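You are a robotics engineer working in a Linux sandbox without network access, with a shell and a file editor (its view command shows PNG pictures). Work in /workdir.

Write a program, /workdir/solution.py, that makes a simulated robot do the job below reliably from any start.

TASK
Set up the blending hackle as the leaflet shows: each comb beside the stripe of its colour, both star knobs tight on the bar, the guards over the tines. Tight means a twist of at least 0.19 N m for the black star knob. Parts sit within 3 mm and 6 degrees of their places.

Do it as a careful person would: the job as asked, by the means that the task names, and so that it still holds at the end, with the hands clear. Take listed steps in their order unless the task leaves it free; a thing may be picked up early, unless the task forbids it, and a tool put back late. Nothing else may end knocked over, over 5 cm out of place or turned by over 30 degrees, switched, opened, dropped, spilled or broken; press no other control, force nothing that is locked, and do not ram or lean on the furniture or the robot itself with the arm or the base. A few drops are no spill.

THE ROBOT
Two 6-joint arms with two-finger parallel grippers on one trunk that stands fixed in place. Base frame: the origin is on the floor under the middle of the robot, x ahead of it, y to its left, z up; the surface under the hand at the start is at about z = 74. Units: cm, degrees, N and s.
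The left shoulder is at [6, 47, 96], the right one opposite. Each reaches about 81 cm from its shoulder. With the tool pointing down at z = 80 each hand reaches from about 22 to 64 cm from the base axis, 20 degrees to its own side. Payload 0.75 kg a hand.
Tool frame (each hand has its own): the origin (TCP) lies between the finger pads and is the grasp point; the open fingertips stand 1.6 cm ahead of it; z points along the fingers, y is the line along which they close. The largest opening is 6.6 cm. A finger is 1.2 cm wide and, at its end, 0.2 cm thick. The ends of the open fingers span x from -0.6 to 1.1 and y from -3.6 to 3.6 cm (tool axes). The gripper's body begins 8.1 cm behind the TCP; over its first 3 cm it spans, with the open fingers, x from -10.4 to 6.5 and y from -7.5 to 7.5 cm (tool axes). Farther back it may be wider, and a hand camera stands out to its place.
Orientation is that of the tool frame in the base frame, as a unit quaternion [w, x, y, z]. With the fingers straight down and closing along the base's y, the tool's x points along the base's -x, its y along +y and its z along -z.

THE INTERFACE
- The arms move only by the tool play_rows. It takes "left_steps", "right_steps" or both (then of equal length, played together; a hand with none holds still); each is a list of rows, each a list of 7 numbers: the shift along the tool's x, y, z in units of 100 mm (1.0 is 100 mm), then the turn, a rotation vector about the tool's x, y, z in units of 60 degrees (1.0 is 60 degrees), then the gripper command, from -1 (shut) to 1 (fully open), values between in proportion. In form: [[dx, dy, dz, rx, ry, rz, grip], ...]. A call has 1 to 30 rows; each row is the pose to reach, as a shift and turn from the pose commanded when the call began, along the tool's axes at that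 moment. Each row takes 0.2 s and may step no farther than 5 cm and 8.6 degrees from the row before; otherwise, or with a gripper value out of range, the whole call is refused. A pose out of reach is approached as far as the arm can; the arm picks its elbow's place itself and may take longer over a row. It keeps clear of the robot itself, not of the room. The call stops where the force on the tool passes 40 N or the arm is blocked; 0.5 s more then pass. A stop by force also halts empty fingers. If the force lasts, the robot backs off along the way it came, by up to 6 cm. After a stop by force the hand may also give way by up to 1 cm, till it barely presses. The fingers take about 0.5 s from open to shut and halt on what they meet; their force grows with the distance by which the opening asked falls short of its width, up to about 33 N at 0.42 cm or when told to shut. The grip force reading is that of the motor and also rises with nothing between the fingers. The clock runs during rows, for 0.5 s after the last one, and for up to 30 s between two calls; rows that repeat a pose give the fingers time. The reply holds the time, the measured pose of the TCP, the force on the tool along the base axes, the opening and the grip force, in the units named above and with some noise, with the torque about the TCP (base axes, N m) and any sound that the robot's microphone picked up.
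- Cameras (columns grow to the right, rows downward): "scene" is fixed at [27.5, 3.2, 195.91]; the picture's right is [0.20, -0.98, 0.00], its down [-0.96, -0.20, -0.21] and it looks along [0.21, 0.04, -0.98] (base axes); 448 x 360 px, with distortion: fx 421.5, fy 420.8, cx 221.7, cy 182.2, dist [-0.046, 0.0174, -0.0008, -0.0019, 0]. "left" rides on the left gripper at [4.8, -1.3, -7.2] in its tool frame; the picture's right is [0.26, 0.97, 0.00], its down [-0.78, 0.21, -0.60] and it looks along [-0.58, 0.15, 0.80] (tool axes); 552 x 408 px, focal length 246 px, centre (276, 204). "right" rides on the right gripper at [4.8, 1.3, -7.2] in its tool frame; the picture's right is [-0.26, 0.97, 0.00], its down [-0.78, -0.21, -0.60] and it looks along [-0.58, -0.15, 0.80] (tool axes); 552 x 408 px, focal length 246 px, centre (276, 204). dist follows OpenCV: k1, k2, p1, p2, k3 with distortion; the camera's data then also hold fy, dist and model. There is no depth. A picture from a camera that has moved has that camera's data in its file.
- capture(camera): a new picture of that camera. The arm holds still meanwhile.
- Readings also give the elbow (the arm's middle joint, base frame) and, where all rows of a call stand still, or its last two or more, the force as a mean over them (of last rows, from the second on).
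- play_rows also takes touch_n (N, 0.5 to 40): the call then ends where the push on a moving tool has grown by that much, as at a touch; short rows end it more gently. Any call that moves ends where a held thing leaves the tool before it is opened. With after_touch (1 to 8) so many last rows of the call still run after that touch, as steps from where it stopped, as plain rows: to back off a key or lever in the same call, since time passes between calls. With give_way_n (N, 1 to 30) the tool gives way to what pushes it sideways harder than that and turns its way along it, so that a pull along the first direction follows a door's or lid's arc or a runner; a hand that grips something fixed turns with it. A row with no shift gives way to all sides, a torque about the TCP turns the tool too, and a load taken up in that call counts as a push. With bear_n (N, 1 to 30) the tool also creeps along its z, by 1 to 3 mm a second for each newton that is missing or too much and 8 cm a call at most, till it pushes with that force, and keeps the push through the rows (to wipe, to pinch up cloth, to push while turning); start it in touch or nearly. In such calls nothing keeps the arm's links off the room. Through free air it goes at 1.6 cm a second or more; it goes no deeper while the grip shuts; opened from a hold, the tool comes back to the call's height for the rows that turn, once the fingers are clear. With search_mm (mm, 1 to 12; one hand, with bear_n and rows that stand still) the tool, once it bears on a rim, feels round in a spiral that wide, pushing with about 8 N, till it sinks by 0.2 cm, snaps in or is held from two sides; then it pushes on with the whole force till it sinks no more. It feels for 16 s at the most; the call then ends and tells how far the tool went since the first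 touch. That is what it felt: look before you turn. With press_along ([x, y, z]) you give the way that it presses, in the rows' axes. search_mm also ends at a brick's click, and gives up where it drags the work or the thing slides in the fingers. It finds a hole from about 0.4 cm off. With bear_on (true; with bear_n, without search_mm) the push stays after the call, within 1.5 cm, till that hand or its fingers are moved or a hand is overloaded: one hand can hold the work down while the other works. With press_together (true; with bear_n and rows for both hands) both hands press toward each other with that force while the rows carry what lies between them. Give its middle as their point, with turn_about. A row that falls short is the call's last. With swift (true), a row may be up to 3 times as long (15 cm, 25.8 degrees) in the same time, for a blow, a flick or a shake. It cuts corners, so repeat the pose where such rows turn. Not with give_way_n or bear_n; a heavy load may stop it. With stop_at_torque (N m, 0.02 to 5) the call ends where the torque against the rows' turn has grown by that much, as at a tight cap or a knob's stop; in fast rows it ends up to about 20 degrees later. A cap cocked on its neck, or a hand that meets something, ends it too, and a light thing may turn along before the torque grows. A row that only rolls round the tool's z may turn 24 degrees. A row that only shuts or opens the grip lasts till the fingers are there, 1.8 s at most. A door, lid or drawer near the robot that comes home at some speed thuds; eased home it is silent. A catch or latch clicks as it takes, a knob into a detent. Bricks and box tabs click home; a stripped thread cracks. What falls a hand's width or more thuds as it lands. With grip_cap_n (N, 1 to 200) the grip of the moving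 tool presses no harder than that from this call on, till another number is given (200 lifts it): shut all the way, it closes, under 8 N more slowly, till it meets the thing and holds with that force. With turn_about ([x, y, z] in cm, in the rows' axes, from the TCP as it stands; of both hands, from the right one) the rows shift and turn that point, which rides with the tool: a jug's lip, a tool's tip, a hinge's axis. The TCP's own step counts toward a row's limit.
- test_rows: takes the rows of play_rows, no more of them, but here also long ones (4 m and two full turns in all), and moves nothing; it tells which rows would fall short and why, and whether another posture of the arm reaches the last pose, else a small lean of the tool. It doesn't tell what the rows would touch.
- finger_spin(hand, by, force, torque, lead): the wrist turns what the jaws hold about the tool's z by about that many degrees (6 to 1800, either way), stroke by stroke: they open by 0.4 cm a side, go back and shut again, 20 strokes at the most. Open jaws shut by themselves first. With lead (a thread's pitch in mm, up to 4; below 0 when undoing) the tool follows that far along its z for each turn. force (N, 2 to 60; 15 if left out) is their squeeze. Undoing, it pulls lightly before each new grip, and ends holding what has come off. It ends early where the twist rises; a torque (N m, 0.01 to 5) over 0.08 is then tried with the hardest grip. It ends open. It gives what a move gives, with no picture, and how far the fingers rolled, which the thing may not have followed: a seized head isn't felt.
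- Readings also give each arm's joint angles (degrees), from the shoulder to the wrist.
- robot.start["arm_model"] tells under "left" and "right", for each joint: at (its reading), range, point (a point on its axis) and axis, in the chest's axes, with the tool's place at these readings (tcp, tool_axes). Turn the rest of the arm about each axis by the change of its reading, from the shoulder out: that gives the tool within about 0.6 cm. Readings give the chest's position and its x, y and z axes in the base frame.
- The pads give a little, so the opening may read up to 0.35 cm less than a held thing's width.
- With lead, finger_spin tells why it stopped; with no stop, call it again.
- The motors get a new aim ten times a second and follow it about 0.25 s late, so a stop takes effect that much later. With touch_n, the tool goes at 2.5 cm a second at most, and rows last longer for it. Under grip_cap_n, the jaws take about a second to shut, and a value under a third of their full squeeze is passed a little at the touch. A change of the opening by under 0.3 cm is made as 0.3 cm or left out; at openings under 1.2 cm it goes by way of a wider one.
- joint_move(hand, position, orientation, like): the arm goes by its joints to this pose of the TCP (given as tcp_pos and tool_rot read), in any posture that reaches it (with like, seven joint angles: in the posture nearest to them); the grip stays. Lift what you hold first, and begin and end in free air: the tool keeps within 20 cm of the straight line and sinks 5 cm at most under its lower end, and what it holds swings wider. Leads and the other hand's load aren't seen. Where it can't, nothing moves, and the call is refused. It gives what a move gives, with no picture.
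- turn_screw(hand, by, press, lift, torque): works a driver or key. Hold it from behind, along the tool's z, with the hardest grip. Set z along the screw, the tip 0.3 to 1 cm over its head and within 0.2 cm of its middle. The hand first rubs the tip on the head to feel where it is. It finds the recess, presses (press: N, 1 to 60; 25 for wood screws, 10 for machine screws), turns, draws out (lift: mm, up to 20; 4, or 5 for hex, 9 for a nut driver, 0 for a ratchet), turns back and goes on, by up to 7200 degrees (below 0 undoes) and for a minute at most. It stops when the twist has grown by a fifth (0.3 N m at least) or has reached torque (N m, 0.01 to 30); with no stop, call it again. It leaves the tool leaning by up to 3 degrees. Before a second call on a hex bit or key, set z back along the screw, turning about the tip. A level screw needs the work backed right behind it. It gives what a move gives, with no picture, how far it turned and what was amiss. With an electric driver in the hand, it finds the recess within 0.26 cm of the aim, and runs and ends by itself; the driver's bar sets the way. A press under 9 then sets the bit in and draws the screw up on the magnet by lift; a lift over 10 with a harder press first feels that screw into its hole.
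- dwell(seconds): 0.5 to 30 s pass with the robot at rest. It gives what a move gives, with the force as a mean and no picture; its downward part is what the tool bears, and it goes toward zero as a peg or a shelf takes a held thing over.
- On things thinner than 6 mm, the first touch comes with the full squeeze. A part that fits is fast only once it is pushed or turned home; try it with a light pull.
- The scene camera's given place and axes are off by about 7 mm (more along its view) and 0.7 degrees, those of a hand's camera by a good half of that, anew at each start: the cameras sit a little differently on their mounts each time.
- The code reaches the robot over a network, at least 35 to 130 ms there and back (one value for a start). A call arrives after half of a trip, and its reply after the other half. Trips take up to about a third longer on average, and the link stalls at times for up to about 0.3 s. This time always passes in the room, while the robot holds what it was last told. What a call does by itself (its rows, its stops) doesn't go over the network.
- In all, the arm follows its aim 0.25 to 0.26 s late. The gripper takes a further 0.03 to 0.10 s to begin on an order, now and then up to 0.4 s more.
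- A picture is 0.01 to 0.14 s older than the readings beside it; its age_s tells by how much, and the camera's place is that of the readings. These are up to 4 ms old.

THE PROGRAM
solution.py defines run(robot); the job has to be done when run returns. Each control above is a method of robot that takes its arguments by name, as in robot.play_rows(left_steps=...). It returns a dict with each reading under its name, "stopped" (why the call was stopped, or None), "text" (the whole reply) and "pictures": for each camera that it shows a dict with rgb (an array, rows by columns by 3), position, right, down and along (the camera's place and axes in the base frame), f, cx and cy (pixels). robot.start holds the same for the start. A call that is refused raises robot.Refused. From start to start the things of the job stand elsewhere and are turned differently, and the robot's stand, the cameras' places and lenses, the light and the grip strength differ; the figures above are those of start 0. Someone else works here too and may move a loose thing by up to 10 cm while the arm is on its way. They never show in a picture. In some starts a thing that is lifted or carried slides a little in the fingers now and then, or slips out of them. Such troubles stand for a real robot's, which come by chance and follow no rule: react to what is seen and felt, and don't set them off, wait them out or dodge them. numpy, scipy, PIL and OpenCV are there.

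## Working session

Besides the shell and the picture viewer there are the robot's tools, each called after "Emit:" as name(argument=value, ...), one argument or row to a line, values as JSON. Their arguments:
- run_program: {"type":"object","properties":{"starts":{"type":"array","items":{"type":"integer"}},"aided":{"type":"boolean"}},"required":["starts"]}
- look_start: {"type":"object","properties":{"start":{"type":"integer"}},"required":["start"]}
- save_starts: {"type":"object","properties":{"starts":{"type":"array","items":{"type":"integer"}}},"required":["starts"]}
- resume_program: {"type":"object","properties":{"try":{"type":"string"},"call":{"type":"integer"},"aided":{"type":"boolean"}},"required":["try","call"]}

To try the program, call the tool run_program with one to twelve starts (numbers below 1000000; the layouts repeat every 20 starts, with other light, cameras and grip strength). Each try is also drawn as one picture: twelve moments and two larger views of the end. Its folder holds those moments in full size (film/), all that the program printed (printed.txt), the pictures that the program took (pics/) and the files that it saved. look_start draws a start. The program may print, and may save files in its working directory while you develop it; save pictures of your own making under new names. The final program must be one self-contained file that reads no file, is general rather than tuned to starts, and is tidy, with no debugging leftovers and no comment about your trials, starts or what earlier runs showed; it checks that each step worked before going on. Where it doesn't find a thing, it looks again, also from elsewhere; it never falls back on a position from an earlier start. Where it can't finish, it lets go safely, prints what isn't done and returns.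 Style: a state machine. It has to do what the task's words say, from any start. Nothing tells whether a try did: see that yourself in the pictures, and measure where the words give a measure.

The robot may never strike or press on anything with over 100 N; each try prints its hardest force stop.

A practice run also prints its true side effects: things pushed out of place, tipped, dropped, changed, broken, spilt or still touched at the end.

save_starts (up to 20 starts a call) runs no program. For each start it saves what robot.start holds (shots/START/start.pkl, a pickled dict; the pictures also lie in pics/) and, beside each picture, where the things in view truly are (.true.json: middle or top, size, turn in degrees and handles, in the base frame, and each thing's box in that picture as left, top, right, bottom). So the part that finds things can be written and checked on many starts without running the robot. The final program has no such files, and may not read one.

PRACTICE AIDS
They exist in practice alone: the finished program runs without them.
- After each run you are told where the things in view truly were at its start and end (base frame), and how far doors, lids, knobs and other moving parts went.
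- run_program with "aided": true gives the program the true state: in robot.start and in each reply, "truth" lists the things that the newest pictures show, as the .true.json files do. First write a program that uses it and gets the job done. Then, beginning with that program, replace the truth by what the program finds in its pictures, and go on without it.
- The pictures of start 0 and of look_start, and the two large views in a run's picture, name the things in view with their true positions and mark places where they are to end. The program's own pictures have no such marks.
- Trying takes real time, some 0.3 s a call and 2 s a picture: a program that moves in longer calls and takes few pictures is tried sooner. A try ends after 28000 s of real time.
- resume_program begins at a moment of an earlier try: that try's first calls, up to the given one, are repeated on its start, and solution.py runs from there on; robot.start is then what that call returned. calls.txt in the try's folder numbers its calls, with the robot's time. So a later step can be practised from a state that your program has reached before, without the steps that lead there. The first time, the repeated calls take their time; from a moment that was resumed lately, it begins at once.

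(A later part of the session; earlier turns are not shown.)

```bash
cd /workdir && cat src/50_room.py && cat src/90_job.py
```

```text
# ------------------------------------------------------------------ what is where

WORK_DEPTH = 35.0  # things are put no farther than this behind the table's edge
STAND = np.linspace((20, -70, 83.5), (20, 70, 83.5), 141)  # the front edge of the robot's own stand, with a margin
GROUND = Plan((10, -80), (90, 70), 0.25)
LOOKOUTS = [((29, 35, 106), 0, 10), ((42, 52, 104), -90, 0), ((42, 35, 104), -90, 0), ((38, 17, 104), -90, 5)]


def lookout(arm, number, survey=0):
    """Where a hand looks from; each further survey does so from somewhere else."""
    point, heading, lean = LOOKOUTS[number]
    swing = np.sin(2.0 * survey)
    point = np.add(point, [4 * swing, 3 * np.sin(3.7 * survey), -3 * abs(swing)])
    return hand_pose(point * [1, arm.side, 1], (heading + 12 * swing) * arm.side, lean)


class Room:
    """The table and the things on it, as the hand cameras have shown them."""

    def __init__(self, robot):
        self.arms = self.left, self.right = Arm(robot, "left"), Arm(robot, "right")
        self.calibration = Calibration(self.arms)
        self.edge = self.wall = None  # the table's front edge, and its right end
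        self.block = self.bare = None
        self.surveys = 0
        self.trays, self.loose, self.fitted = {}, [], []

    @property
    def front(self):
        """Where the table begins to be of use: at its edge, or clear of the robot's stand."""
        return max(self.edge, STAND[0, 0] + 3.5)

    def things(self, but=()):
        """Pose and kind of all that rests on the table, leaving out the given parts and kinds."""
        found = [(pose, TRAY, None) for pose in self.trays.values()] + [(p.pose, p.kind, p) for p in self.loose]
        if self.block is not None:
            found += [(self.block, BLOCK, None)] + [(self.block @ p.pose, p.kind, p) for p in self.fitted]
        return [(pose, kind) for pose, kind, part in found if kind not in but and (part is None or part not in but)]

    def screens(self, but=()):
        held = [(arm.pose @ arm.hold, arm.part.kind) for arm in self.arms if arm.part and arm.part not in but]
        return [(pose, kind.bodies) for pose, kind in self.things([TRAY, *but]) + held]

    def obstacles(self, but=()):
        return np.vstack([STAND, *(apply(pose, kind.skin) for pose, kind in self.things(but))])

    def in_tray(self, pose):
        offsets = [apply(inverse(tray), pose[:3, 3])[:2] for tray in self.trays.values()]
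        return any((np.abs(offset) < TRAY_SIZE / 2).all() for offset in offsets)

    def open_ground(self, but=(), bare=False):
        """A function that tells how far level points, given as complex numbers, lie from the things.

        With bare, all that was not seen to be the table's bare top counts as a thing too."""
        free = self.bare.copy() if bare else np.ones_like(self.bare)
        for pose, kind in self.things(but):
            GROUND.paint(free, apply(pose, kind.skin), 0)
        gaps = GROUND.cell * np.subtract(*(cv2.distanceTransform(mask, cv2.DIST_L2, 5) for mask in (free, 1 - free)))
        return lambda points: gaps[GROUND.cells(points.real, points.imag)]

    def free_spots(self, kind, wish):
        """Costs and poses in which a part can stand free on the table; the roomiest and nearest to the wish first."""
        steps, half = np.arange(-30.0, 31.0), (kind.size[0] - kind.size[1]) / 2
        offsets, gap, spots = np.add.outer(steps, 1j * steps).ravel(), self.open_ground(bare=True), {}
        centres = complex(*wish[:2, 3]) + offsets
        for yaw in yaw_of(wish) + np.array([0, 8, -8, 16, -16]):
            spine = np.linspace(-half, half, 2 + int(2 * half)) * np.exp(1j * np.radians(yaw))
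            room = gap(centres[:, None] + spine).min(1) - kind.size[1] / 2
            beyond = np.maximum(centres.real + spine.real.max() - self.front - WORK_DEPTH, 0)
            costs = np.abs(offsets) + 0.15 * abs(yaw - yaw_of(wish)) + 6 * np.maximum(2.0 - room, 0) + 10 * beyond
            for k in np.flatnonzero((room >= 0.4) & (centres.real > STAND[0, 0] + 8)):
                cell = np.round(offsets[k] / 2.5)
                spots[cell] = min(spots.get(cell, (np.inf,)), (costs[k], centres[k].real, centres[k].imag, yaw))
        return [(cost, flat(x, y, TABLE + kind.height, yaw)) for cost, x, y, yaw in sorted(spots.values())]

    def see_block(self, view):
        """Finds the block in the view. Gives its pose as this view has it, or None."""
        screens, fit = self.screens([BLOCK]), None
        if self.block is not None:
            fit = fit_pose([view], block_model, self.block, [1, 1, 0.5, 2, 2, 3], NEAR, screens)
            if fit.share < 0.75:
                fit = fit_pose([view], block_model, self.block, [2, 2, 1, 3, 3, 5], (16, *WIDE), screens)
        searched = fit is None or fit.share < 0.7
        if searched:
            fit = best_fit([view], block_model, search_block([view]), [3, 3, 1.5, 4, 4, 8], WIDE)
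            fit = fit_pose([view], block_model, with_blue_left(view, fit.pose), [1, 1, 1, 3, 3, 3], NEAR, screens)
        if fit.share < 0.7 or fit.count < (40 if searched else 12):
            return None
        if "block" not in self.calibration.marks:
            self.calibration.add("block", flat(*fit.pose[:2, 3], BLOCK_TOP, yaw_of(fit.pose)))
        self.calibration.loosen("block", 0.03, 0.07)
        seen = self.calibration.update("block", view, fit)
        self.block = self.calibration.place("block")
        return fit_pose([view], block_model, seen, [0.5, 0.5, 0.2, 0.2, 0.2, 1], (2, 1.5),
                        self.screens([BLOCK]), self.block).pose

    def see_tray(self, view, side):
        name, sigma, fit = f"tray {side}", [3, 3, 1.5, 3, 3, 5], None
        if side in self.trays:
            fit = fit_pose([view], tray_model, self.trays[side], sigma, WIDE)
        if fit is None or fit.share < 0.6:
            fit = fit_pose([view], tray_model, search_tray([view], side)[1], sigma, WIDE)
        if fit.share > 0.6 and fit.count > 40:
            if side not in self.trays:
                self.calibration.add(name, flat(*fit.pose[:2, 3], TRAY_TOP, yaw_of(fit.pose)))
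            self.calibration.update(name, view, fit)
            self.trays[side] = self.calibration.place(name)

    def look_round(self):
        """Looks over the whole table from both sides, finds the block and the trays anew and gives the views."""
        views = []
        for number in range(len(LOOKOUTS)):
            last = number == len(LOOKOUTS) - 1
            for arms in ([[arm] for arm in self.arms] if last else [self.arms]):
                drive({arm: arm.route([lookout(arm, number, self.surveys)], straight=False) for arm in arms})
                for arm in arms:
                    views.append(arm.view())
                    if number == 0 and self.edge is None:
                        arm.balance(views[-1])
                    if not last:
                        self.see_tray(views[-1], arm.side)
                    if number > 0:
                        self.see_block(views[-1])
                    if last:
                        arm.go(lookout(arm, number - 1), straight=False)
        self.surveys += 1
        if self.block is None:
            raise Trouble("the block is not to be seen")
        self.trays = {side: self.calibration.place(f"tray {side}") for side in self.trays}
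        for view in views:
            view.move_to(view.arm.pose_at(view.angles) @ view.arm.mount)
        self.edge = self.edge or search_border(views, (12, -45), (48, 45), 0)
        self.wall = self.wall or search_border(views, (self.edge + 2, -82), (self.edge + 36, -54), 1)
        return views

    def take_stock(self, views):
        """Finds the bare ground and the loose parts in the views."""
        known, self.loose = self.loose, []
        for view in views:
            view.hide(self.screens())
        self.bare = (GROUND.layer(views, "table", TABLE, unseen=-1) > -0.3).astype(np.uint8)
        GROUND.paint(self.bare, apply(self.block, box(BLOCK_LENGTH + 4, BLOCK_WIDTH + 4, 0, 1).corners), 1)
        self.bare = cv2.morphologyEx(self.bare, cv2.MORPH_CLOSE, disc(1 / GROUND.cell))
        self.bare[GROUND.grid[..., 0] < self.edge + 0.5] = 0
        for kind in (BLUE_COMB, RED_COMB, BAR, GUARD, KNOB):
            hints = [part.pose for part in known if part.kind in kind.forms]
            for spot in [self.spot, self.spot_fallen] if kind is GUARD else [self.spot]:
                wanted = len(self.empty_seats(kind)) - len(self.parts(kind))
                if wanted > 0:
                    guesses = [*hints, *kind.search(views, (self.edge + 0.5, -66), (self.edge + 46, 58))]
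                    parts = spot(kind, views, guesses)[:wanted]
                    self.loose += parts
                    for view in views:
                        view.hide([(part.pose, part.kind.bodies) for part in parts])

    @staticmethod
    def best_views(kind, views, pose):
        points = apply(pose, kind.model(np.array([0.0, 10.0, 30.0]))[:, :3])
        return sorted(views, key=lambda view: -view.shows(points).mean() / np.linalg.norm(view.eye - pose[:3, 3]))[:3]

    def spot(self, kind, views, guesses):
        """The loose parts of a kind that these views show near the guesses, the surest first."""
        fits = [max((kind.fit(view, guess, NEAR) for view in self.best_views(kind, views, guess)), key=Fit.worth)
                for guess in guesses]
        parts = []
        for fit in sorted(fits, key=Fit.worth, reverse=True):
            part = Part(kind, fit.pose if kind.falls and toppled(fit.pose) else level(fit.pose))
            if fit.share > kind.sure_far and fit.count > 12 and not any(part.overlaps(other) for other in parts):
                parts.append(part)
        return parts

    def spot_fallen(self, kind, views, guesses):
        """At most one guard that may lie any way. Much fits in one view, so the other views have to bear it out."""
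        scores = []
        for guess in guesses:
            for fit in (kind.fit_fallen(view, guess) for view in self.best_views(kind, views, guess)):
                if fit.share > 0.7 and fit.count > 40:
                    witnesses, model = self.best_views(fit.kind, views, fit.pose), fit.kind.model
                    part = Part(fit.kind, fit_pose(witnesses, model, fit.pose, [2, 2, 2, 6, 8, 6], WIDE).pose)
                    shares = [fit_pose([view], model, part.pose, [0.2] * 3 + [1] * 3).share for view in witnesses]
                    scores += [(np.mean(shares), part)] * (not any(part.overlaps(other) for other in self.parts(kind)))
        score, part = max(scores, key=lambda score: score[0], default=(0, None))
        return [part] * int(score > 0.74)

    def parts(self, kind):
        return [part for part in self.loose if part.kind in kind.forms]

    def sitter(self, kind, seat):
        return next((part for part in self.fitted if part.kind is kind and apart(seat, part.pose) < 1), None)

    def empty_seats(self, kind):
        return [seat for seat in SEATS[kind] if not self.sitter(kind, seat)]


# ------------------------------------------------------------------ the job

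FIRM = (0.3, 0.23)  # N m, over the twist that a knob is to have: at first, and for fingers that slip before that
FIRM_STROKES = 3  # so many strokes have to meet it
KNOB_RIM, KNOB_REST = STUD_TOP - BAR_HEIGHT, 0.6  # over its seat: on top of the stud, and on the thread's start
TURNING_DEPTH = 0.87  # the fingers turn a knob by its lobes, and keep well off the bar
NEAR_SEAT = 0.22  # a knob that is seen no higher over its seat may be on the bar
GUARD_RIM, GUARD_REST = GUARD_HEIGHT - GUARD_ROOF, 0.4  # over its seat: on top of the tines, and nearly down on them
GUARD_GRASPS = [(GUARD_GRIP, lean) for lean in (LEAN, 6, 20, 0, 30)] + [(2.5, lean) for lean in (20, 27, 34)]
SHALLOW_DEPTH = 0.85  # the fingers take a guard on its side in a tray from above the tray's rim and ribs
LIGHT_DEPTH = 1.1  # the fingers move a hanging guard by its top, and so keep off the other one
GUARD_SHIFT, GUARD_ROLL = 0.2, 3.5  # a guard that is farther off lengthwise, or rolled more, is adjusted
EASY_REACH = 57.0  # this far from its shoulder a hand still reaches the table upright
SETBACKS, MOST_PULLS, MOST_TRIES, MOST_STEPS = 20, 30, 8, 200


class State(enum.Enum):
    CALIBRATE, SURVEY, CHOOSE, STAGE, TOW, COMB, BAR, KNOB, TIGHTEN, GUARD, ADJUST = range(11)
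    INSPECT, RECOVER, FINISH, END = range(11, 15)


STEPS = {BLUE_COMB: State.COMB, RED_COMB: State.COMB, BAR: State.BAR, KNOB: State.KNOB, GUARD: State.GUARD}


class Job(Hands):
    """The state machine. Each state has a method of its name, which checks its work and gives the next state."""

    def __init__(self, robot):
        super().__init__(robot)
        self.robot = robot
        self.kind = None  # of the part that is next by the leaflet
        self.slack = []  # the knobs that are on their studs and not tight yet
        self.towed_to = None
        self.pulls = self.low_strokes = self.firm_strokes = self.setbacks = 0

    def run(self):
        state = State.CALIBRATE
        for count in itertools.count():
            state = self.step(state if count < MOST_STEPS else State.FINISH)
            if state is State.END:
                break

    def step(self, state):
        try:
            return getattr(self, state.name.lower())()
        except (Trouble, self.robot.Refused, ValueError, LookupError) as trouble:
            print(f"{state.name.lower()}: {trouble}")
            self.setbacks += 1
            if state is State.FINISH:
                return State.END
            if self.setbacks >= SETBACKS:
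                return State.FINISH
            return State.CHOOSE if isinstance(trouble, Rethink) else State.RECOVER

    def calibrate(self):
        for arm in self.arms:
            if not arm.find_fingers(self.robot.start["pictures"][arm.name]):
                arm.go(lookout(arm, 0), straight=False)
                arm.find_fingers(self.robot.capture(camera=arm.name)["pictures"][arm.name])
        return State.SURVEY

    def survey(self):
        self.park(*self.arms)
        for arm in self.arms:
            arm.opening = OPEN
        views = self.look_round()
        if self.kind:
            self.review([self.kind])
            if self.empty_seats(BAR):
                self.review(list(SEATS)[:list(SEATS).index(self.kind)])
        self.take_stock(views)
        return State.CHOOSE

    def review(self, kinds):
        """Looks anew which seats of these kinds are taken."""
        views = []
        for kind in kinds:
            for seat in SEATS[kind]:
                known = self.sitter(kind, seat)
                pose = self.seated(kind, seat, [] if kind is GUARD else views, but=self.loose)
                if known and pose is None:
                    self.unseat(known)
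                    self.slack = [knob for knob in self.slack if knob is not known]
                elif known and kind is GUARD:
                    known.pose = pose
< truncated lines 282-348 >
...hift(z=-6))})
        before = self.block
        start = grasp(self.see_seat(arm.view(), np.eye(4)))
        if not within(before, self.block, 1.5, 4):
            return
        grip([arm], 2.2)
        arm.go(start @ shift(z=-2.5), start, speed=1.0)
        grip([arm], 0)
        force, origin, stops = np.zeros(3), arm.tips, 0
        for step in range(int(length / 2) + 6):
            gone = (arm.tips - origin) @ way
            if gone > length - 0.6 or arm.width < 0.3 or stops > 2:
                break
            goal = arm.nearest(shift(*way * min(gone + min(0.7 + 0.5 * step, 2), length)) @ start)
            stops += not arm.go(goal, speed=0.8, free=False, push=np.r_[force[:2], 7], may_stop=True)
            force = arm.push()
        arm.go(arm.pose, free=False)
        grip([arm], 2.4)
        self.block = shift(*(arm.tips - origin)[:2]) @ self.block
        self.calibration.add("block", self.block)
        arm.opening = 4.0
        arm.go(arm.nearest(arm.pose @ shift(z=-3)), speed=1.5)
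        self.travel({arm: lookout(arm, 3)})
        self.see_seat(arm.view(), np.eye(4))

    # -- the parts

    def relay(self, kind):
        """The place behind the block where the hands pass a part to each other."""
        along = self.block @ turn(z=0 if self.block[1, 0] > 0 else 180)
        return along @ shift(0, -RELAY, TABLE - BLOCK_TOP + kind.height)

    def pass_on(self, arm, part, wish):
        """Moves a part to free ground near the wish."""
        grasps = self.grasps_towards(arm, part, wish)
        if grasps is None:
            raise Trouble(f"the fingers can't get at the {part.kind.name}")
        self.make_way(arm)
        self.take(part, {arm: grasps})
        self.put_down(wish)
        return State.CHOOSE

    def knob_arm(self):
        """The hand that is to fit the next knob. Each serves the stud on its side, the left one first."""
        seats = self.empty_seats(KNOB)
        return self.left if len(seats) > 1 else self.nearest_arm(self.block @ seats[0])

    def knob_at_hand(self):
        arm, knob = self.knob_arm(), self.queue(KNOB)[0]
        return (arm.distance(knob.pose[:3, 3]) < EASY_REACH and arm.side * knob.pose[1, 3] > 22
                and not toppled(knob.pose) and self.grasp_for(arm, knob, KNOB.grasps(LEAN)) is not None)

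    def stage(self):
        """One step towards having the next knob upright beside the hand that is to fit it.

        That is done early, since the hands pass it to each other where the block and its tines will be."""
        arm, knob = self.knob_arm(), self.queue(KNOB)[0]
        beside = flat(self.front + 8, 52 * arm.side, TABLE + KNOB.height, 0)
        if self.grasps_towards(arm, knob, beside):
            return self.pass_on(arm, knob, beside)
        between = flat(self.front + 5, 0, TABLE + KNOB.height, 0) if self.towed_to is None else self.relay(KNOB)
        return self.pass_on(self.other(arm), knob, shift(y=2 * arm.side) @ between)

    def turned_for(self, arm, seat):
        """The seat, turned the way that suits the hand that holds its part."""
        ways = [seat @ turn(z=angle) for angle in arm.part.kind.turns]
        best = self.easiest(arm, [self.block @ way @ inverse(arm.hold) for way in ways], 0)
        if best is None:
            raise Trouble(f"the {arm.part.kind.name}'s place is out of reach")
        return ways[best]

    def confirm(self, arm, seat):
        """Lets go of the held part and looks whether it sits in its seat. Then it counts as fitted."""
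        part = self.let_go()
        pose = self.seated(part.kind, seat, [], arm, [part])
        if pose is None:
            raise Trouble(f"the {part.kind.name} does not sit in its place")
        self.loose.remove(part)
        self.fitted.append(part)
        part.pose = pose

    def queue(self, kind):
        """The loose parts of a kind in their turn: any that lies on the block, then the nearest to their hand."""
        arms = [self.knob_arm()] if kind is KNOB else self.arms
        return sorted(self.parts(kind),
                      key=lambda part: (not part.on_block(), min(arm.distance(part.pose[:3, 3]) for arm in arms)))

    def comb(self):
        """Fills the farthest empty pocket, with a comb that the hand can take at the lean that it needs there."""
        combs = self.queue(self.kind)
        arm = self.nearest_arm(combs[0].pose)
        seat = max(self.empty_seats(self.kind), key=lambda seat: arm.distance((self.block @ seat)[:3, 3]))
        lean = next((lean for lean in range(4, 44, 2) if any(
            arm.reaches(self.block @ seat @ shift(z=2.5) @ grasp) for grasp in self.kind.grasps(lean))), 44) + 2
        grasps = self.kind.grasps(lean)
        comb = next((comb for comb in combs if self.grasp_for(arm, comb, grasps) is not None), None)
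        if comb is None:
            return self.pass_on(arm, combs[0], flat(47, 54 * arm.side, TABLE + self.kind.height, 0))
        self.make_way(arm)
        self.take(comb, {arm: grasps})
        seat = self.turned_for(arm, seat)
        place = self.block @ seat
        self.approach(seat, POCKET_DEPTH, 0.5 * np.sign((arm.shoulder - place[:3, 3]) @ place[:3, 0]))
        self.lower(seat, POCKET_DEPTH, snug=False)
        self.confirm(arm, seat)
        return State.CHOOSE

    def bar(self):
        bar = self.queue(BAR)[0]
        bar.pose = bar.pose @ turn(z=0 if bar.pose[1, 0] > 0 else 180)
        choices = {self.right: BAR.grasps(BAR_LEAN, -BAR_GRIP)[:1], self.left: BAR.grasps(BAR_LEAN, -BAR_GRIP)[1:]}
        if any(self.easiest(arm, [bar.pose @ grasp], BAR.opening, [bar], 1) is None
               for arm, (grasp,) in choices.items()):
            return self.pass_on(self.nearest_arm(bar.pose), bar, self.relay(BAR))
        self.take(bar, choices)
        seat = SEATS[BAR][0] @ turn(z=0 if self.block[1, 0] > 0 else 180)
        self.approach(seat, STUD_TOP)
        self.lower(seat, STUD_TOP, feel=True)
        self.confirm(self.right, seat)
        return State.CHOOSE

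    def knob(self):
        arm, knob = self.knob_arm(), self.queue(KNOB)[0]
        seat = max(self.empty_seats(KNOB), key=lambda seat: arm.side * (self.block @ seat)[1, 3])
        self.make_way(arm)
        self.take(knob, {arm: KNOB.grasps(LEAN)})
        held = seat @ turn(z=180 * (seat[0, 3] > 0) + yaw_of(KNOB.grasps(LEAN)[0] @ arm.hold))
        self.approach(held, KNOB_RIM)
        self.lower(held, KNOB_RIM, KNOB_REST, feel=True)
        self.stroke(arm, arm.pose @ arm.hold @ turn(z=-STROKE) @ inverse(arm.hold), KNOB_REST)
        self.slack.append(knob)
        self.fitted.append(knob)
        knob.pose, arm.part = seat @ shift(z=KNOB_REST), None
        return State.TIGHTEN

    def stroke(self, arm, goal, height):
        """Turns the knob in the fingers, and counts the stroke if the wrist met a firm twist with the knob on the bar.

        While it is high on its thread they press it down, lest it be lifted off. Only a slow stroke feels the twist."""
        low, firm = height < NEAR_SEAT, float(np.interp(self.low_strokes, (11, 16), FIRM))
        arm.go(goal, speed=1.2 if low else 3.5, free=False, push=np.array([0, 0, -4.0 * (height > 0.3)]),
               may_stop=True, stop_at_torque=firm)
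        if low:
            self.low_strokes += 1
            self.firm_strokes += "torque" in (arm.reply["stopped"] or "") or arm.twist() > firm

    def tighten(self):
        """Turns a knob down its stud, stroke by stroke, till the wrist feels the twist that it is to have."""
        knob = self.slack[0]
        seat = flat(*knob.pose[:2, 3], SEATS[KNOB][0][2, 3], 180 * (knob.pose[0, 3] > 0))
        place, height = self.block @ seat, knob.pose[2, 3] - seat[2, 3]
        arm = self.nearest_arm(place)

        def grasp(angle):
            return arm.nearest(place @ shift(z=height) @ turn(z=angle) @ KNOB.grasps(LEAN, depth=TURNING_DEPTH)[0])

        if arm.opening > 0:
            self.make_way(arm)
            arm.opening = KNOB.opening
            self.travel({arm: arm.nearest(shift(z=3) @ grasp(0))})
            place = self.see_seat(arm.view(), seat)
            arm.go(grasp(0), speed=1.0)
        for _ in range(50):
            grip([arm], KNOB.width + 0.9)
            arm.go(grasp(STROKE))
            view = arm.view()
            place = self.see_seat(view, seat)
            fit = KNOB.fit_seated(view, place @ shift(z=height), self.screens([knob]))
            if fit.share < 0.45:
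                raise Trouble("the knob is not on its stud")
            height = difference(place, fit.pose)[2]
            knob.pose = seat @ shift(z=height)
            for _ in range(3):
                if not within(arm.pose, grasp(STROKE), 0.3, 5):
                    arm.go(grasp(STROKE))
            grip([arm], 0)
            self.stroke(arm, grasp(-STROKE), height)
            if self.firm_strokes >= FIRM_STROKES or not KNOB.fills(arm.width):
                break
        held = KNOB.fills(arm.width)
        grip([arm], KNOB.width + 0.9 if held else 0)
        if held:
            arm.go(grasp(0))
        self.rise([arm], 3)
        grip([arm], KNOB.opening)
        if self.firm_strokes < FIRM_STROKES:
            raise Rethink("the knob is not tight yet")
        self.slack.remove(knob)
        self.low_strokes = self.firm_strokes = 0
        return State.CHOOSE

    def guard(self):
        """Covers the farther row of tines first, with the nearer guard unless the other may lie on it.

        A guard that has fallen is turned upright on the way."""
        guards = self.queue(GUARD)
        guard = guards[0] if guards[0].pose[2, 3] > guards[-1].pose[2, 3] - 0.6 else guards[-1]
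        arm = self.nearest_arm(guard.pose)
        seat = max(self.empty_seats(GUARD), key=lambda seat: (self.block @ seat)[0, 3])
        depth = SHALLOW_DEPTH if guard.kind is SIDEWAYS and self.in_tray(guard.pose) else None
        roll = np.degrees(np.arcsin(guard.pose[2, 1]))
        options = [[shift(z=-0.8) @ turn(x=-np.sign(roll) * back) @ shift(z=0.8) @ grasp
                    for grasp in guard.kind.grasps(lean, -x, depth)]
                   for x, lean in GUARD_GRASPS for back in np.arange(0, abs(roll) + 4, 12)]
        grasps = [grasp for pair in options for grasp in pair if pair is options[0] or any(
            arm.reaches(self.block @ seat @ shift(z=3) @ way) for way in pair)]
        if self.grasp_for(arm, guard, grasps) is None:
            return self.pass_on(arm, guard, shift(y=10 * arm.side) @ self.relay(guard.kind))
        self.make_way(arm)
        self.take(guard, {arm: grasps})
        while guard.kind is not GUARD:
            arm = self.roll_over(arm)
        seat = self.turned_for(arm, seat)
        self.approach(seat, GUARD_RIM)
        self.lower(seat, GUARD_RIM, GUARD_REST)
        self.centre(self.aim(seat))
        self.confirm(arm, seat)
        return State.CHOOSE

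    def adjust(self):
        """Brings a guard that hangs off the middle of its tines nearer to it: first lengthwise, then across."""
        guard = self.askew()[0]
        guard.tries += 1
        seat = min(SEATS[GUARD], key=lambda seat: apart(seat, guard.pose))
        arm, screens = self.nearest_arm(self.block @ seat), self.screens([guard, BLOCK])
        hanging = GUARD.facing(self.block @ guard.pose, arm)
        way = 0 if abs(guard.pose[0, 3]) > GUARD_SHIFT else int(np.sign(hanging[2, 1]))
        grasps = [shift(y=0.2 * way) @ GUARD.grasps(lean, depth=LIGHT_DEPTH)[0] for lean in range(12, 44, 3)]
        farthest = GUARD.plumb(hanging) @ shift(1, 0, 3)
        grasp = next((grasp for grasp in grasps if arm.reaches(farthest @ grasp)), grasps[-1])
        self.make_way(arm)
        arm.opening = GUARD.opening + 0.2
        self.travel({arm: shift(z=1.6) @ GUARD.plumb(hanging) @ grasp})
        hanging = GUARD.follow(arm.view(), hanging, screens)
        self.move_over(self.centre({arm: GUARD.plumb(hanging) @ grasp}), [shift()], 0.4)
        if way:
            self.push_across(arm, hanging, way, guard.leads[way], screens)
        else:
            grip([arm], 0)
            arm.go(shift(z=0.2) @ shift(*-guard.pose[0, 3] * self.block[:3, 0]) @ arm.pose, speed=0.3, free=False)
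            grip([arm], GUARD.opening)
        self.rise([arm], 2.5)
        pose = self.seated(GUARD, seat, [], arm)
        if pose is None:
            raise Trouble("the guard does not sit in its place")
        guard.pose = pose
        if way:
            guard.leads[way] += 0.5 * way * GUARD.facing(self.block @ pose, arm)[2, 1] * (GUARD_WEIGHT - GUARD_ROOF)
        return State.CHOOSE

    @staticmethod
    def push_across(arm, hanging, way, lead, screens):
        """Pushes a guard to where it hangs level: the hand stands beyond that and shuts part way, so one finger pushes.

        The fingers are finer than the arm's joints. These settle once they have moved, so that is done first."""
        wide = arm.opening
        grip([arm], wide - 0.4)
        grip([arm], wide)
        plumb = GUARD.plumb(GUARD.follow(arm.view(), hanging, screens))
        beyond = way * apply(inverse(plumb), arm.tips)[1] - lead
        grip([arm], np.clip(GUARD_WIDTH + 2 * beyond, GUARD_WIDTH, wide - 0.3))
        grip([arm], wide)

    # -- the end

    def inspect(self):
        """Looks over all seats once more. A guard that has come off or hangs askew is put on again."""
        self.kind = GUARD
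        self.review([kind for kind in SEATS if kind is not BAR])
        lacking = [kind for kind in SEATS if self.empty_seats(kind)]
        if lacking:
            return State.SURVEY if lacking == [GUARD] else State.FINISH
        return State.ADJUST if self.askew() else State.FINISH

    def recover(self):
        """Puts back what is held and gets the hands clear, so that the table can be looked over anew."""
        for arm in self.arms:
            arm.resume()
        for holder in self.holders()[:1]:
            part = holder.part
            with contextlib.suppress(Trouble):
                if not any(part.kind.fills(arm.width) for arm in self.holders()):
                    self.let_go()
                elif part.on_block():
                    self.put_down(flat(self.front + 10, 35 * holder.side, TABLE + part.kind.height, yaw_of(part.pose)))
                else:
                    self.set_down(lambda arm: part.pose @ inverse(arm.hold))
        if self.holders():
            self.let_go()
        for arm in self.arms:
            if arm.opening == 0:
                grip([arm], arm.width + 1.4)
        return State.SURVEY

    def finish(self):
        self.recover()
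        self.park(*self.arms)
        left = [f"{len(self.empty_seats(kind))} x {kind.name} not fitted" for kind in SEATS if self.empty_seats(kind)]
        left += ["a knob is not tight"] * bool(self.slack) + ["a guard hangs askew"] * bool(self.askew(np.inf))
        print("Not done: " + ", ".join(left) if left else "The hackle is set up.")
        return State.END


def run(robot):
    Job(robot).run()
```

```bash
cd /workdir && cat src/70_hands.py
```

```text
# ------------------------------------------------------------------ handling the parts

RETREAT = 4.5  # a hand looks at a part from this far before its grasp
TRIALS = np.r_[np.zeros((3, 2)), ring(0.1, 0, 4)[:, :2], ring(0.18, 0, 4, 45)[:, :2]]  # offsets from a seat, in turn
# How a part may have slid in the fingers: the share of its edges under which that is tried, its drops, its swings.
SLIDES = [(0.93, (0, 0.4, 0.8, 1.3), (0,)), (0.93, (0, 0.4, 0.8, 1.3), (6, -6, 14, -14)), (0.75, (-0.5, -1), (0,))]


def lean_of(tool):
    return np.degrees(np.arctan2(-tool[2, 0], -tool[2, 2]))


def excess_lean(tool):
    return lean_of(tool) - np.clip(lean_of(tool), *LEANS)


class Hands(Room):
    """Moves the hands among the things; takes parts, carries them, fits them and sets them down."""

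    def holders(self):
        return [arm for arm in self.arms if arm.part]

    def nearest_arm(self, pose):
        return min(self.arms, key=lambda arm: arm.distance(pose[:3, 3]))

    @staticmethod
    def lowest(arm, pose):
        """The height of the lowest point of the hand at this pose, with what it holds."""
        shapes = [*finger_screens(pose, arm.opening), (pose, [PALM])]
        if arm.part:
            shapes.append((pose @ arm.hold, arm.part.kind.bodies))
        return min(apply(place, body.corners)[:, 2].min() for place, bodies in shapes for body in bodies)

    def raised(self, arm, pose):
        for _ in range(2):
            pose = arm.nearest(shift(z=max(0, SAFE - self.lowest(arm, pose))) @ pose)
        return pose

    def travel(self, goals):
        """Leads the hands to their goals, high over all things. Two hands with one part go straight."""
        paths = {}
        for arm, goal in goals.items():
            ends = [arm.solve(self.raised(arm, pose)) for pose in (arm.pose, goal)]
            way = np.linspace(*ends, 2 if len(self.holders()) == 2 else 8)
            paths[arm] = arm.route([*(self.raised(arm, arm.pose_at(angles)) for angles in way), goal],
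                                   2.5 if arm.part else 3.5)
        drive(paths)

    @staticmethod
    def rise(arms, height):
        drive({arm: arm.route([arm.nearest(shift(z=height) @ arm.pose)], 1.2) for arm in arms})

    def park(self, *arms):
        away = [arm for arm in arms if apart(arm.pose, lookout(arm, 0)) > 2]
        if away:
            self.travel({arm: lookout(arm, 0) for arm in away})

    def other(self, arm):
        return self.right if arm is self.left else self.left

    def make_way(self, arm):
        self.park(self.other(arm))

    def clearance(self, pose, opening, obstacles):
        """How far the hand keeps from the obstacles and from the wall at the table's right end."""
        shapes = [*finger_screens(pose, opening), (pose, [PALM, WRIST])]
        return min(min(body.distance(apply(inverse(place), obstacles)).min(),
                       apply(place, body.corners)[:, 1].min() - self.wall + 1)
                   for place, bodies in shapes for body in bodies)

    def strain(self, arm, wanted, opening, obstacles, tipping=20.0):
        """How ill a tool pose suits the arm among the obstacles. The hand may be tipped so far to reach it."""
        pose = arm.nearest(wanted)
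        angles, tipped = arm.solve(pose), np.linalg.norm(difference(wanted, pose)[3:])
        pitch, spin = angles[4:]
        if not in_range(angles) or tipped > tipping or abs(spin) > 150:
            return np.inf
        gap = min(self.clearance(shift(z=z) @ pose, opening, obstacles) for z in (0, 1.5, 3))
        strain = (tipped / 8 + abs(spin) / 90 + abs(spin - arm.angles[5]) / 300 + max(22 - pitch, 0) / 8
                  + 6 * max(0.7 - gap, 0))
        return strain if strain < 12 else np.inf

    def easiest(self, arm, poses, opening, but=(), tipping=20.0, burdens=0.0):
        """The number of the tool pose that suits best, or None."""
        obstacles = self.obstacles(but)
        costs = np.add([self.strain(arm, pose, opening, obstacles, tipping) for pose in poses], burdens)
        return int(costs.argmin()) if np.isfinite(costs).any() else None

    def grasp_for(self, arm, part, grasps):
        """The best of the grasps. Early ones are liked, and so is staying as it is by a hand before the part.

        A toppled part has its own grasps, of which those are best that let it be stood up."""
        burdens = 0.4 * (np.arange(len(grasps)) // len(part.kind.turns))
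        if part.kind.falls and toppled(part.pose):
            grasps = part.kind.righting_grasps(part.pose)
            burdens = np.array([(lean_of(grasp) ** 2 + lean_of(part.pose @ grasp) ** 2) / 2000
                                + abs(excess_lean(grasp)) / 8 for grasp in grasps])
        poses = [part.pose @ grasp for grasp in grasps]
        if np.linalg.norm(arm.tips - part.pose[:3, 3]) < 2 * RETREAT:
            burdens = burdens + np.array([np.linalg.norm(difference(arm.pose, pose)[3:]) / 25 for pose in poses])
        best = self.easiest(arm, poses, part.kind.opening, [part], burdens=burdens)
        return None if best is None else grasps[best]

    def grasps_towards(self, arm, part, wish):
        """Grasps that can take the part, with about the lean that the hand needs to reach the wish, or None."""
        kind, leans = part.kind, range(8, 41, 4)
        needed = next((lean for lean in leans if any(arm.reaches(wish @ grasp) for grasp in kind.grasps(lean))), 40)
        for lean in sorted(leans, key=lambda lean: abs(lean - needed - 3)):
            if self.grasp_for(arm, part, kind.grasps(lean)) is not None:
                return kind.grasps(lean)
        return None

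    def sight(self, arm, part):
        """The pose of a loose part as the hand before it sees it."""
        view, kind = arm.view(), part.kind
        screens = self.screens([part])
        fit = kind.fit(view, part.pose, WIDEST, screens)
        if fit.share < 0.7:
            view.hide(screens)
            guesses = kind.search([view], part.pose[:2, 3] - 11, part.pose[:2, 3] + 11)[:3]
            fit = max([fit, *(kind.fit(view, guess, WIDE) for guess in guesses)], key=Fit.worth)
        fit = kind.reconsider(view, fit, part.pose, screens)
        if fit.share < kind.sure_near or fit.count < 15:
            raise Trouble(f"the {kind.name} is not where it was")
        if fit.kind is not kind:
            part.kind, part.pose = fit.kind, fit.pose
            raise Rethink(f"the {kind.name} lies otherwise than it seemed")
        turned = difference(part.pose, fit.pose)[5]
        return fit.pose @ turn(z=wrap(turned, kind.symmetry) - turned)

    def take(self, part, choices):
        """Takes a loose part; choices tells for each hand that is to hold it the grasps to choose from."""
        kind, seen = part.kind, None
        for _ in range(4):
            grasps = {arm: self.grasp_for(arm, part, options) for arm, options in choices.items()}
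            if any(grasp is None for grasp in grasps.values()):
                raise (Rethink if seen else Trouble)(f"the fingers can't get at the {kind.name}")
            hovers = {arm: arm.nearest(part.pose @ grasp @ shift(z=-RETREAT)) for arm, grasp in grasps.items()}
            if seen and all(within(arm.pose, hover, 2, 25) for arm, hover in hovers.items()):
                break
            for arm in choices:
                arm.opening = max(kind.opening, 4.0)
            self.travel(hovers)
            seen = {arm: self.sight(arm, part) for arm in choices}
            before, part.pose = part.pose, next(iter(seen.values()))
            if abs(tilt_of(before) - tilt_of(part.pose)) > 16:
                raise Rethink(f"the {kind.name} lies otherwise than it seemed")
        else:
            raise Trouble(f"the {kind.name} does not stay in one place")
        grip(choices, kind.opening)
        goals = {arm: seen[arm] @ grasp for arm, grasp in grasps.items()}
        across = next(iter(goals.values()))[:3, 1]
        upward = np.cross(across, np.cross([0, 0, 1], across))
        self.move_over(goals, [shift(*3 * upward), shift()], 1.2)
        if any(arm.tips[2] > (goal @ TIPS)[2, 3] + 0.2 for arm, goal in goals.items()):
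            landed = {arm: arm.pose for arm in choices if arm.reply[arm.name + "_contact_force"][2] > 18}
            self.move_over(goals | landed, [shift()], 0.4, free=not landed)
        grip(choices, 0)
        if not all(kind.fills(arm.width) for arm in choices):
            raise Trouble(f"the fingers did not get the {kind.name}")
        self.loose.remove(part)
        for arm in choices:
            arm.part = part
            arm.hold = arm.taken = kind.squared(inverse(arm.pose) @ seen[arm])
        self.rise(choices, 3)
        for arm in choices:
            self.see_held(arm, arm.view())

    def lookalikes(self, part):
        """The bodies against which a comb shows no edge: the other combs and the stripe of its colour."""
        kind = part.kind
        if kind.colour not in STRIPES:
            return []
        return [(self.block, [STRIPES[kind.colour]])] + [(pose, kind.bodies[:2]) for pose, other in self.things([part])
                                                         if other is kind]

    def see_held(self, arm, view):
        """Measures how the part lies in the fingers: much as it was taken, unless it has clearly slid or swung."""
        kind, held = arm.part.kind, arm.pose @ arm.hold
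        screens = [*self.screens([arm.part, BLOCK]), view.veil(self.lookalikes(arm.part))]
        fit = max((fit_pose([view], kind.model, held, kind.play, reaches, screens, arm.pose @ arm.taken)
                   for reaches in (WIDE[-3:], WIDE)), key=Fit.worth)
        for doubt, drops, angles in SLIDES:
            if fit.share < doubt:
                guesses = [shift(z=-drop) @ arm.pose @ TIPS @ turn(y=angle) @ inverse(TIPS) @ arm.hold
                           for drop in drops for angle in angles]
                guesses += [held @ variant for variant in kind.variants[1:3]]
                sigma = np.multiply(kind.play, [2, 1, 1, 1, 1, 1])
                slid = best_fit([view], kind.model, guesses, sigma, WIDE[1:], screens, 1)
                if slid.worth() > 1.25 * fit.worth() and slid.share > 0.72:
                    fit, arm.taken = slid, inverse(arm.pose) @ slid.pose
        if not kind.fills(arm.width) or fit.share < 0.5 and kind.tint(view, held) < -0.2:
            raise Trouble(f"the {kind.name} is not seen in the fingers")
        if fit.share > 0.5:
            arm.hold = inverse(arm.pose) @ fit.pose

    def let_go(self):
        """Opens the hands that hold a part, lifts them off it and gives the part, which counts as loose."""
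        arms = self.holders()
        part = arms[0].part
        part.pose = arms[0].pose @ arms[0].hold
        grip(arms, part.kind.release)
        self.loose.append(part)
        for arm in arms:
            arm.part = None
        self.rise(arms, 3.5)
        return part

    def meeting(self, giver, offsets):
        """The pose of the held part, in the air between the arms, in which both hands are most at ease.

        Its x points to the other arm, whose hand is to have the offsets as its poses in the part's frame."""
        def ease(pose):
            tools = [(giver, pose @ inverse(giver.hold) @ shift(z=-back)) for back in (0, RETREAT)]
            tools += [(self.other(giver), pose @ offset) for offset in offsets]
            spare = min(np.minimum(angles - JOINT_LOW, JOINT_HIGH - angles).min()
                        for angles in (arm.solve(tool) for arm, tool in tools))
            rear = max(apply(tool, np.r_[PALM.corners, WRIST.corners])[:, 0].max() for _, tool in tools)
            off_block = min(abs(apply(inverse(self.block), pose[:3, 3])[1]), 10)
            return min(spare, 15) + off_block if spare > 3 and rear < self.front + WORK_DEPTH + 5 else -np.inf

        way = np.sign(offsets[0][1, 2])
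        choices = itertools.product((0, 4, 8), (0, 6, -6, 12, -12), (0, 25, -25), (45, 32, 58))
        best = max((flat(self.block[0, 3] + x, y, SAFE + 5, swing - 90 * giver.side) @ turn(x=-way * roll)
                    for x, y, swing, roll in choices), key=ease)
        if not np.isfinite(ease(best)):
            raise Trouble("the hands can't meet")
        return best

    def roll_over(self, giver):
        """Has the other hand take a held guard from the side, which is a quarter turn towards upright for it.

        Gives that hand. Which side of a guard on its side is the top only shows once a hand is before it."""
        taker, part = self.other(giver), giver.part
        ends = turn(z=180 * (apply(inverse(giver.hold), TIPS[:3, 3])[0] > 0))
        giver.hold, giver.taken = giver.hold @ ends, giver.taken @ ends
        form = GUARD if part.kind is SIDEWAYS else SIDEWAYS
        grasp, away = form.grasps(BAR_LEAN, -GUARD_GRIP)[1], shift(z=-2 * RETREAT)
        for angle in (90, -90):
            quarter = part.kind.rolled(angle, form)
            self.make_way(giver)
            self.travel({giver: self.meeting(giver, [quarter @ grasp, quarter @ grasp @ away]) @ inverse(giver.hold)})
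            self.see_held(giver, giver.view())
            pose, taker.opening = giver.pose @ giver.hold @ quarter, OPEN
            self.travel({taker: pose @ grasp @ away})
            taker.go(pose @ grasp @ shift(z=-RETREAT), speed=1.5)
            view, screens = taker.view(), [*finger_screens(giver.pose, giver.width), (giver.pose, [PALM])]
            fit = fit_pose([view], form.model, pose, [0.3, 0.5, 0.5, 3, 3, 3], WIDEST, screens)
            if fit.share > 0.6 and not form.slot_shows(view, fit.pose, screens):
                taker.go(fit.pose @ grasp, speed=1.0)
                grip([taker], 0)
                if form.fills(taker.width):
                    break
                grip([taker], OPEN)
            taker.go(taker.pose @ away, speed=1.5)
        else:
            self.park(taker)
            raise Trouble(f"the {taker.name} hand does not get the {part.kind.name}")
        taker.hold = taker.taken = form.squared(inverse(taker.pose) @ fit.pose)
        giver.part, taker.part, part.kind, part.pose = None, part, form, fit.pose
        grip([giver], OPEN)
        giver.go(giver.nearest(giver.pose @ shift(z=-RETREAT)), speed=1.5)
        self.park(giver)
        self.see_held(taker, taker.view())
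        return taker

    def put_down(self, wish):
        """Stands the held part on free ground near the wish, as upright as the hand's lean allows."""
        def standing(arm, spot):
            tool = spot @ inverse(arm.hold)
            tool = tool @ TIPS @ turn(y=excess_lean(tool)) @ inverse(TIPS)
            return shift(z=TABLE - kind.bottom(tool @ arm.hold)) @ tool

        arms = self.holders()
        kind = arms[0].part.kind
        obstacles, least, best = self.obstacles(), np.inf, None
        for cost, spot in self.free_spots(kind, wish):
            for way in (spot @ turn(z=angle) for angle in kind.turns if cost + 2 < least):
                if all(arm.reaches(standing(arm, way)) for arm in arms):
                    total = cost + 3 * self.strain(arms[0], standing(arms[0], way), kind.opening, obstacles)
                    if total < least:
                        least, best = total, way
        if best is None:
            raise Trouble(f"there is no room for the {kind.name}")
        self.set_down(lambda arm: standing(arm, best))

    def set_down(self, goal):
        """Carries the held part to where it rests on the ground; goal gives each hand's pose there."""
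        arms = self.holders()
        self.travel({arm: arm.nearest(shift(z=1.5) @ goal(arm)) for arm in arms})
        for arm in arms:
            self.see_held(arm, arm.view())
        drive({arm: arm.route([arm.nearest(shift(z=-0.15) @ goal(arm))], 0.6) for arm in arms}, free=False)
        self.let_go()

    def see_seat(self, view, seat):
        """The seat as the view has it, or as it is reckoned while known things hide the block."""
        edges = apply(self.block, block_model(apply(inverse(self.block), view.eye))[:, :3])
        block = self.see_block(view) if view.shows(edges, self.screens([BLOCK])).sum() >= 18 else self.block
        if block is None:
            raise Trouble("the block is not where it was")
        return block @ seat

    @staticmethod
    def foot(arm):
        """The fingertips or, if they hold a part, the point of its underside under them; in the tool's frame."""
        if not arm.part:
            return TIPS[:3, 3]
        return apply(arm.hold, [*apply(inverse(arm.hold), TIPS[:3, 3])[:2], -arm.part.kind.height])

    def aim(self, seat):
        """Looks with each holding hand, and gives the pose that it would have with the part seated.

        A part in two hands pivots in their fingers, so there each hand keeps its lean and minds its own end,
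        and what they disagree on lengthwise is shared."""
        goals, arms = {}, self.holders()
        for arm in arms:
            view = arm.view()
            self.see_held(arm, view)
            place, foot = self.see_seat(view, seat), self.foot(arm)
            goal = place @ inverse(arm.hold if len(arms) == 1 else arm.taken)
            goals[arm] = shift(*apply(place @ inverse(arm.hold), foot) - apply(goal, foot)) @ goal
        misses = {arm: self.miss(arm, goal) @ place[:3, 0] for arm, goal in goals.items()}
        shared = np.mean(list(misses.values()))
        return {arm: shift(*(misses[arm] - shared) * place[:3, 0]) @ goal for arm, goal in goals.items()}

    def miss(self, arm, goal):
        return apply(arm.pose, self.foot(arm)) - apply(goal, self.foot(arm))

    def centre(self, goals):
        """Brings the hands right over their goals with the wrists alone, whose joints stick the least.

        Gives the goals straight under the poses that the hands then have."""
        for _ in range(5):
            steps = {arm: (-self.miss(arm, goal) * [1, 1, 0], difference(arm.pose, goal)[5])
                     for arm, goal in goals.items()}
            if all(np.linalg.norm(offset) < 0.045 and abs(spin) < 0.5 for offset, spin in steps.values()):
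                break
            drive({arm: arm.route([arm.swung(self.foot(arm), offset) @ turn(z=spin)])
                   for arm, (offset, spin) in steps.items()})
        return {arm: shift(z=-self.miss(arm, goal)[2]) @ arm.pose for arm, goal in goals.items()}

    def hover(self, seat, height):
        """Brings the held part to this height over its seat, by looking and moving in turn. Gives the hands' goals."""
        for _ in range(5):
            goals = self.aim(seat)
            misses = np.array([self.miss(*goal) for goal in goals.items()])
            if np.linalg.norm(misses[:, :2], axis=1).max() < 0.12 and np.abs(misses[:, 2] - height).max() < 0.25:
                break
            self.move_over(goals, [shift(z=height)], 0.5)
        return goals

    @staticmethod
    def move_over(goals, offsets, speed, **options):
        drive({arm: arm.route([arm.nearest(offset @ goal) for offset in offsets], speed)
               for arm, goal in goals.items()}, **options)

    def approach(self, seat, rim, berth=0.0):
        """Carries the held part to just over the rim that it has to pass. High up it keeps a berth lengthwise."""
        aside = shift(*berth * (self.block @ seat)[:3, 0])
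        self.travel({arm: self.raised(arm, aside @ self.block @ seat @ inverse(arm.hold)) for arm in self.holders()})
        goals = self.aim(seat)
        height = max(min(self.miss(*goal)[2] for goal in goals.items()) - 1, rim + 1)
        self.move_over(goals, [aside @ shift(z=height), aside @ shift(z=(height + rim + 1) / 2), shift(z=rim + 1)], 1.5)

    def lower(self, seat, rim, rest=0.0, snug=True, feel=False):
        """Lowers the held part into its seat, from over the rim that it has to pass, to where it comes to rest.

        A snug part is centred first and taken past the rim by a step of its own.
        With feel, a hand that is left on the rim again feels round for the way in."""
        def sinks(targets, depth):
            self.move_over(targets, [shift(z=depth)], 0.4, free=False)
            limit = max(min((rim + rest) / 2, rest + 0.45), depth + 0.35)
            for arm, goal in goals.items():
                if feel and attempt > 1 and self.miss(arm, goal)[2] > limit:
                    arm.feel()
                    grip(goals, 0)
            return all(self.miss(arm, goal)[2] < limit for arm, goal in goals.items())

        for attempt, (x, y) in enumerate(TRIALS):
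            goals = self.hover(seat @ shift(x, y), rim + 0.3)
            if not snug or sinks(self.centre(goals), max(rim - 0.6, rest - 0.2)):
                if snug and rim - 0.6 < rest - 0.2 or sinks(goals, rest - 0.2):
                    return
            self.move_over(goals, [shift(z=rim + 0.9)], 0.6)
        raise Trouble(f"the {self.holders()[0].part.kind.name} does not go into its place")

    def vantage(self, arm, kind, place, screens, views):
        """A pose, high over all things and unlike those of the views, that shows a seat well from aslant."""
        foot, scores = apply(place, kind.middle), []
        for pose, merit in kind.vantages(place, arm):
            pose = self.raised(arm, pose)
            if arm.reaches(pose):
                view = arm.outlook(pose)
                points = apply(place, kind.seated_model(apply(inverse(place), view.eye))[:, :3])
                fresh = all(np.linalg.norm(view.eye - other.eye) > 6 for other in views)
                aslant = unit(view.eye - foot)[2] < 0.93
                scores.append((view.shows(points, screens).sum() * fresh * aslant * merit, pose))
        if not scores:
            raise Trouble(f"the {kind.name}'s place can't be looked at")
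        return max(scores, key=lambda score: score[0])[1]

    def seated(self, kind, seat, views, arm=None, but=()):
        """The pose on the block of a part that sits in the seat, or None.

        Views are taken as far as those at hand don't do, and added to them."""
        arm, shares, pose = arm or self.nearest_arm(self.block @ seat), [], None
        screens = self.screens([BLOCK, self.sitter(kind, seat), *but])
        for number in range(len(views) + 3):
            if number == len(views):
                if len(shares) >= 2 and np.mean(shares) < 0.6:
                    break
                self.make_way(arm)
                arm.opening = OPEN
                self.travel({arm: self.vantage(arm, kind, self.block @ seat, screens, views)})
                views.append(arm.view())
                views[-1].block = self.see_seat(views[-1], np.eye(4))
            view = views[number]
            fit = kind.fit_seated(view, view.block @ seat, screens)
            if fit.expected >= 25 and unit(view.eye - apply(fit.pose, kind.middle))[2] < 0.95:
                pose, shares = inverse(view.block) @ fit.pose, [*shares, fit.share]
                if fit.share > 0.75:
                    return pose
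        return pose if len(shares) >= 2 and np.mean(shares) > 0.66 else None
```

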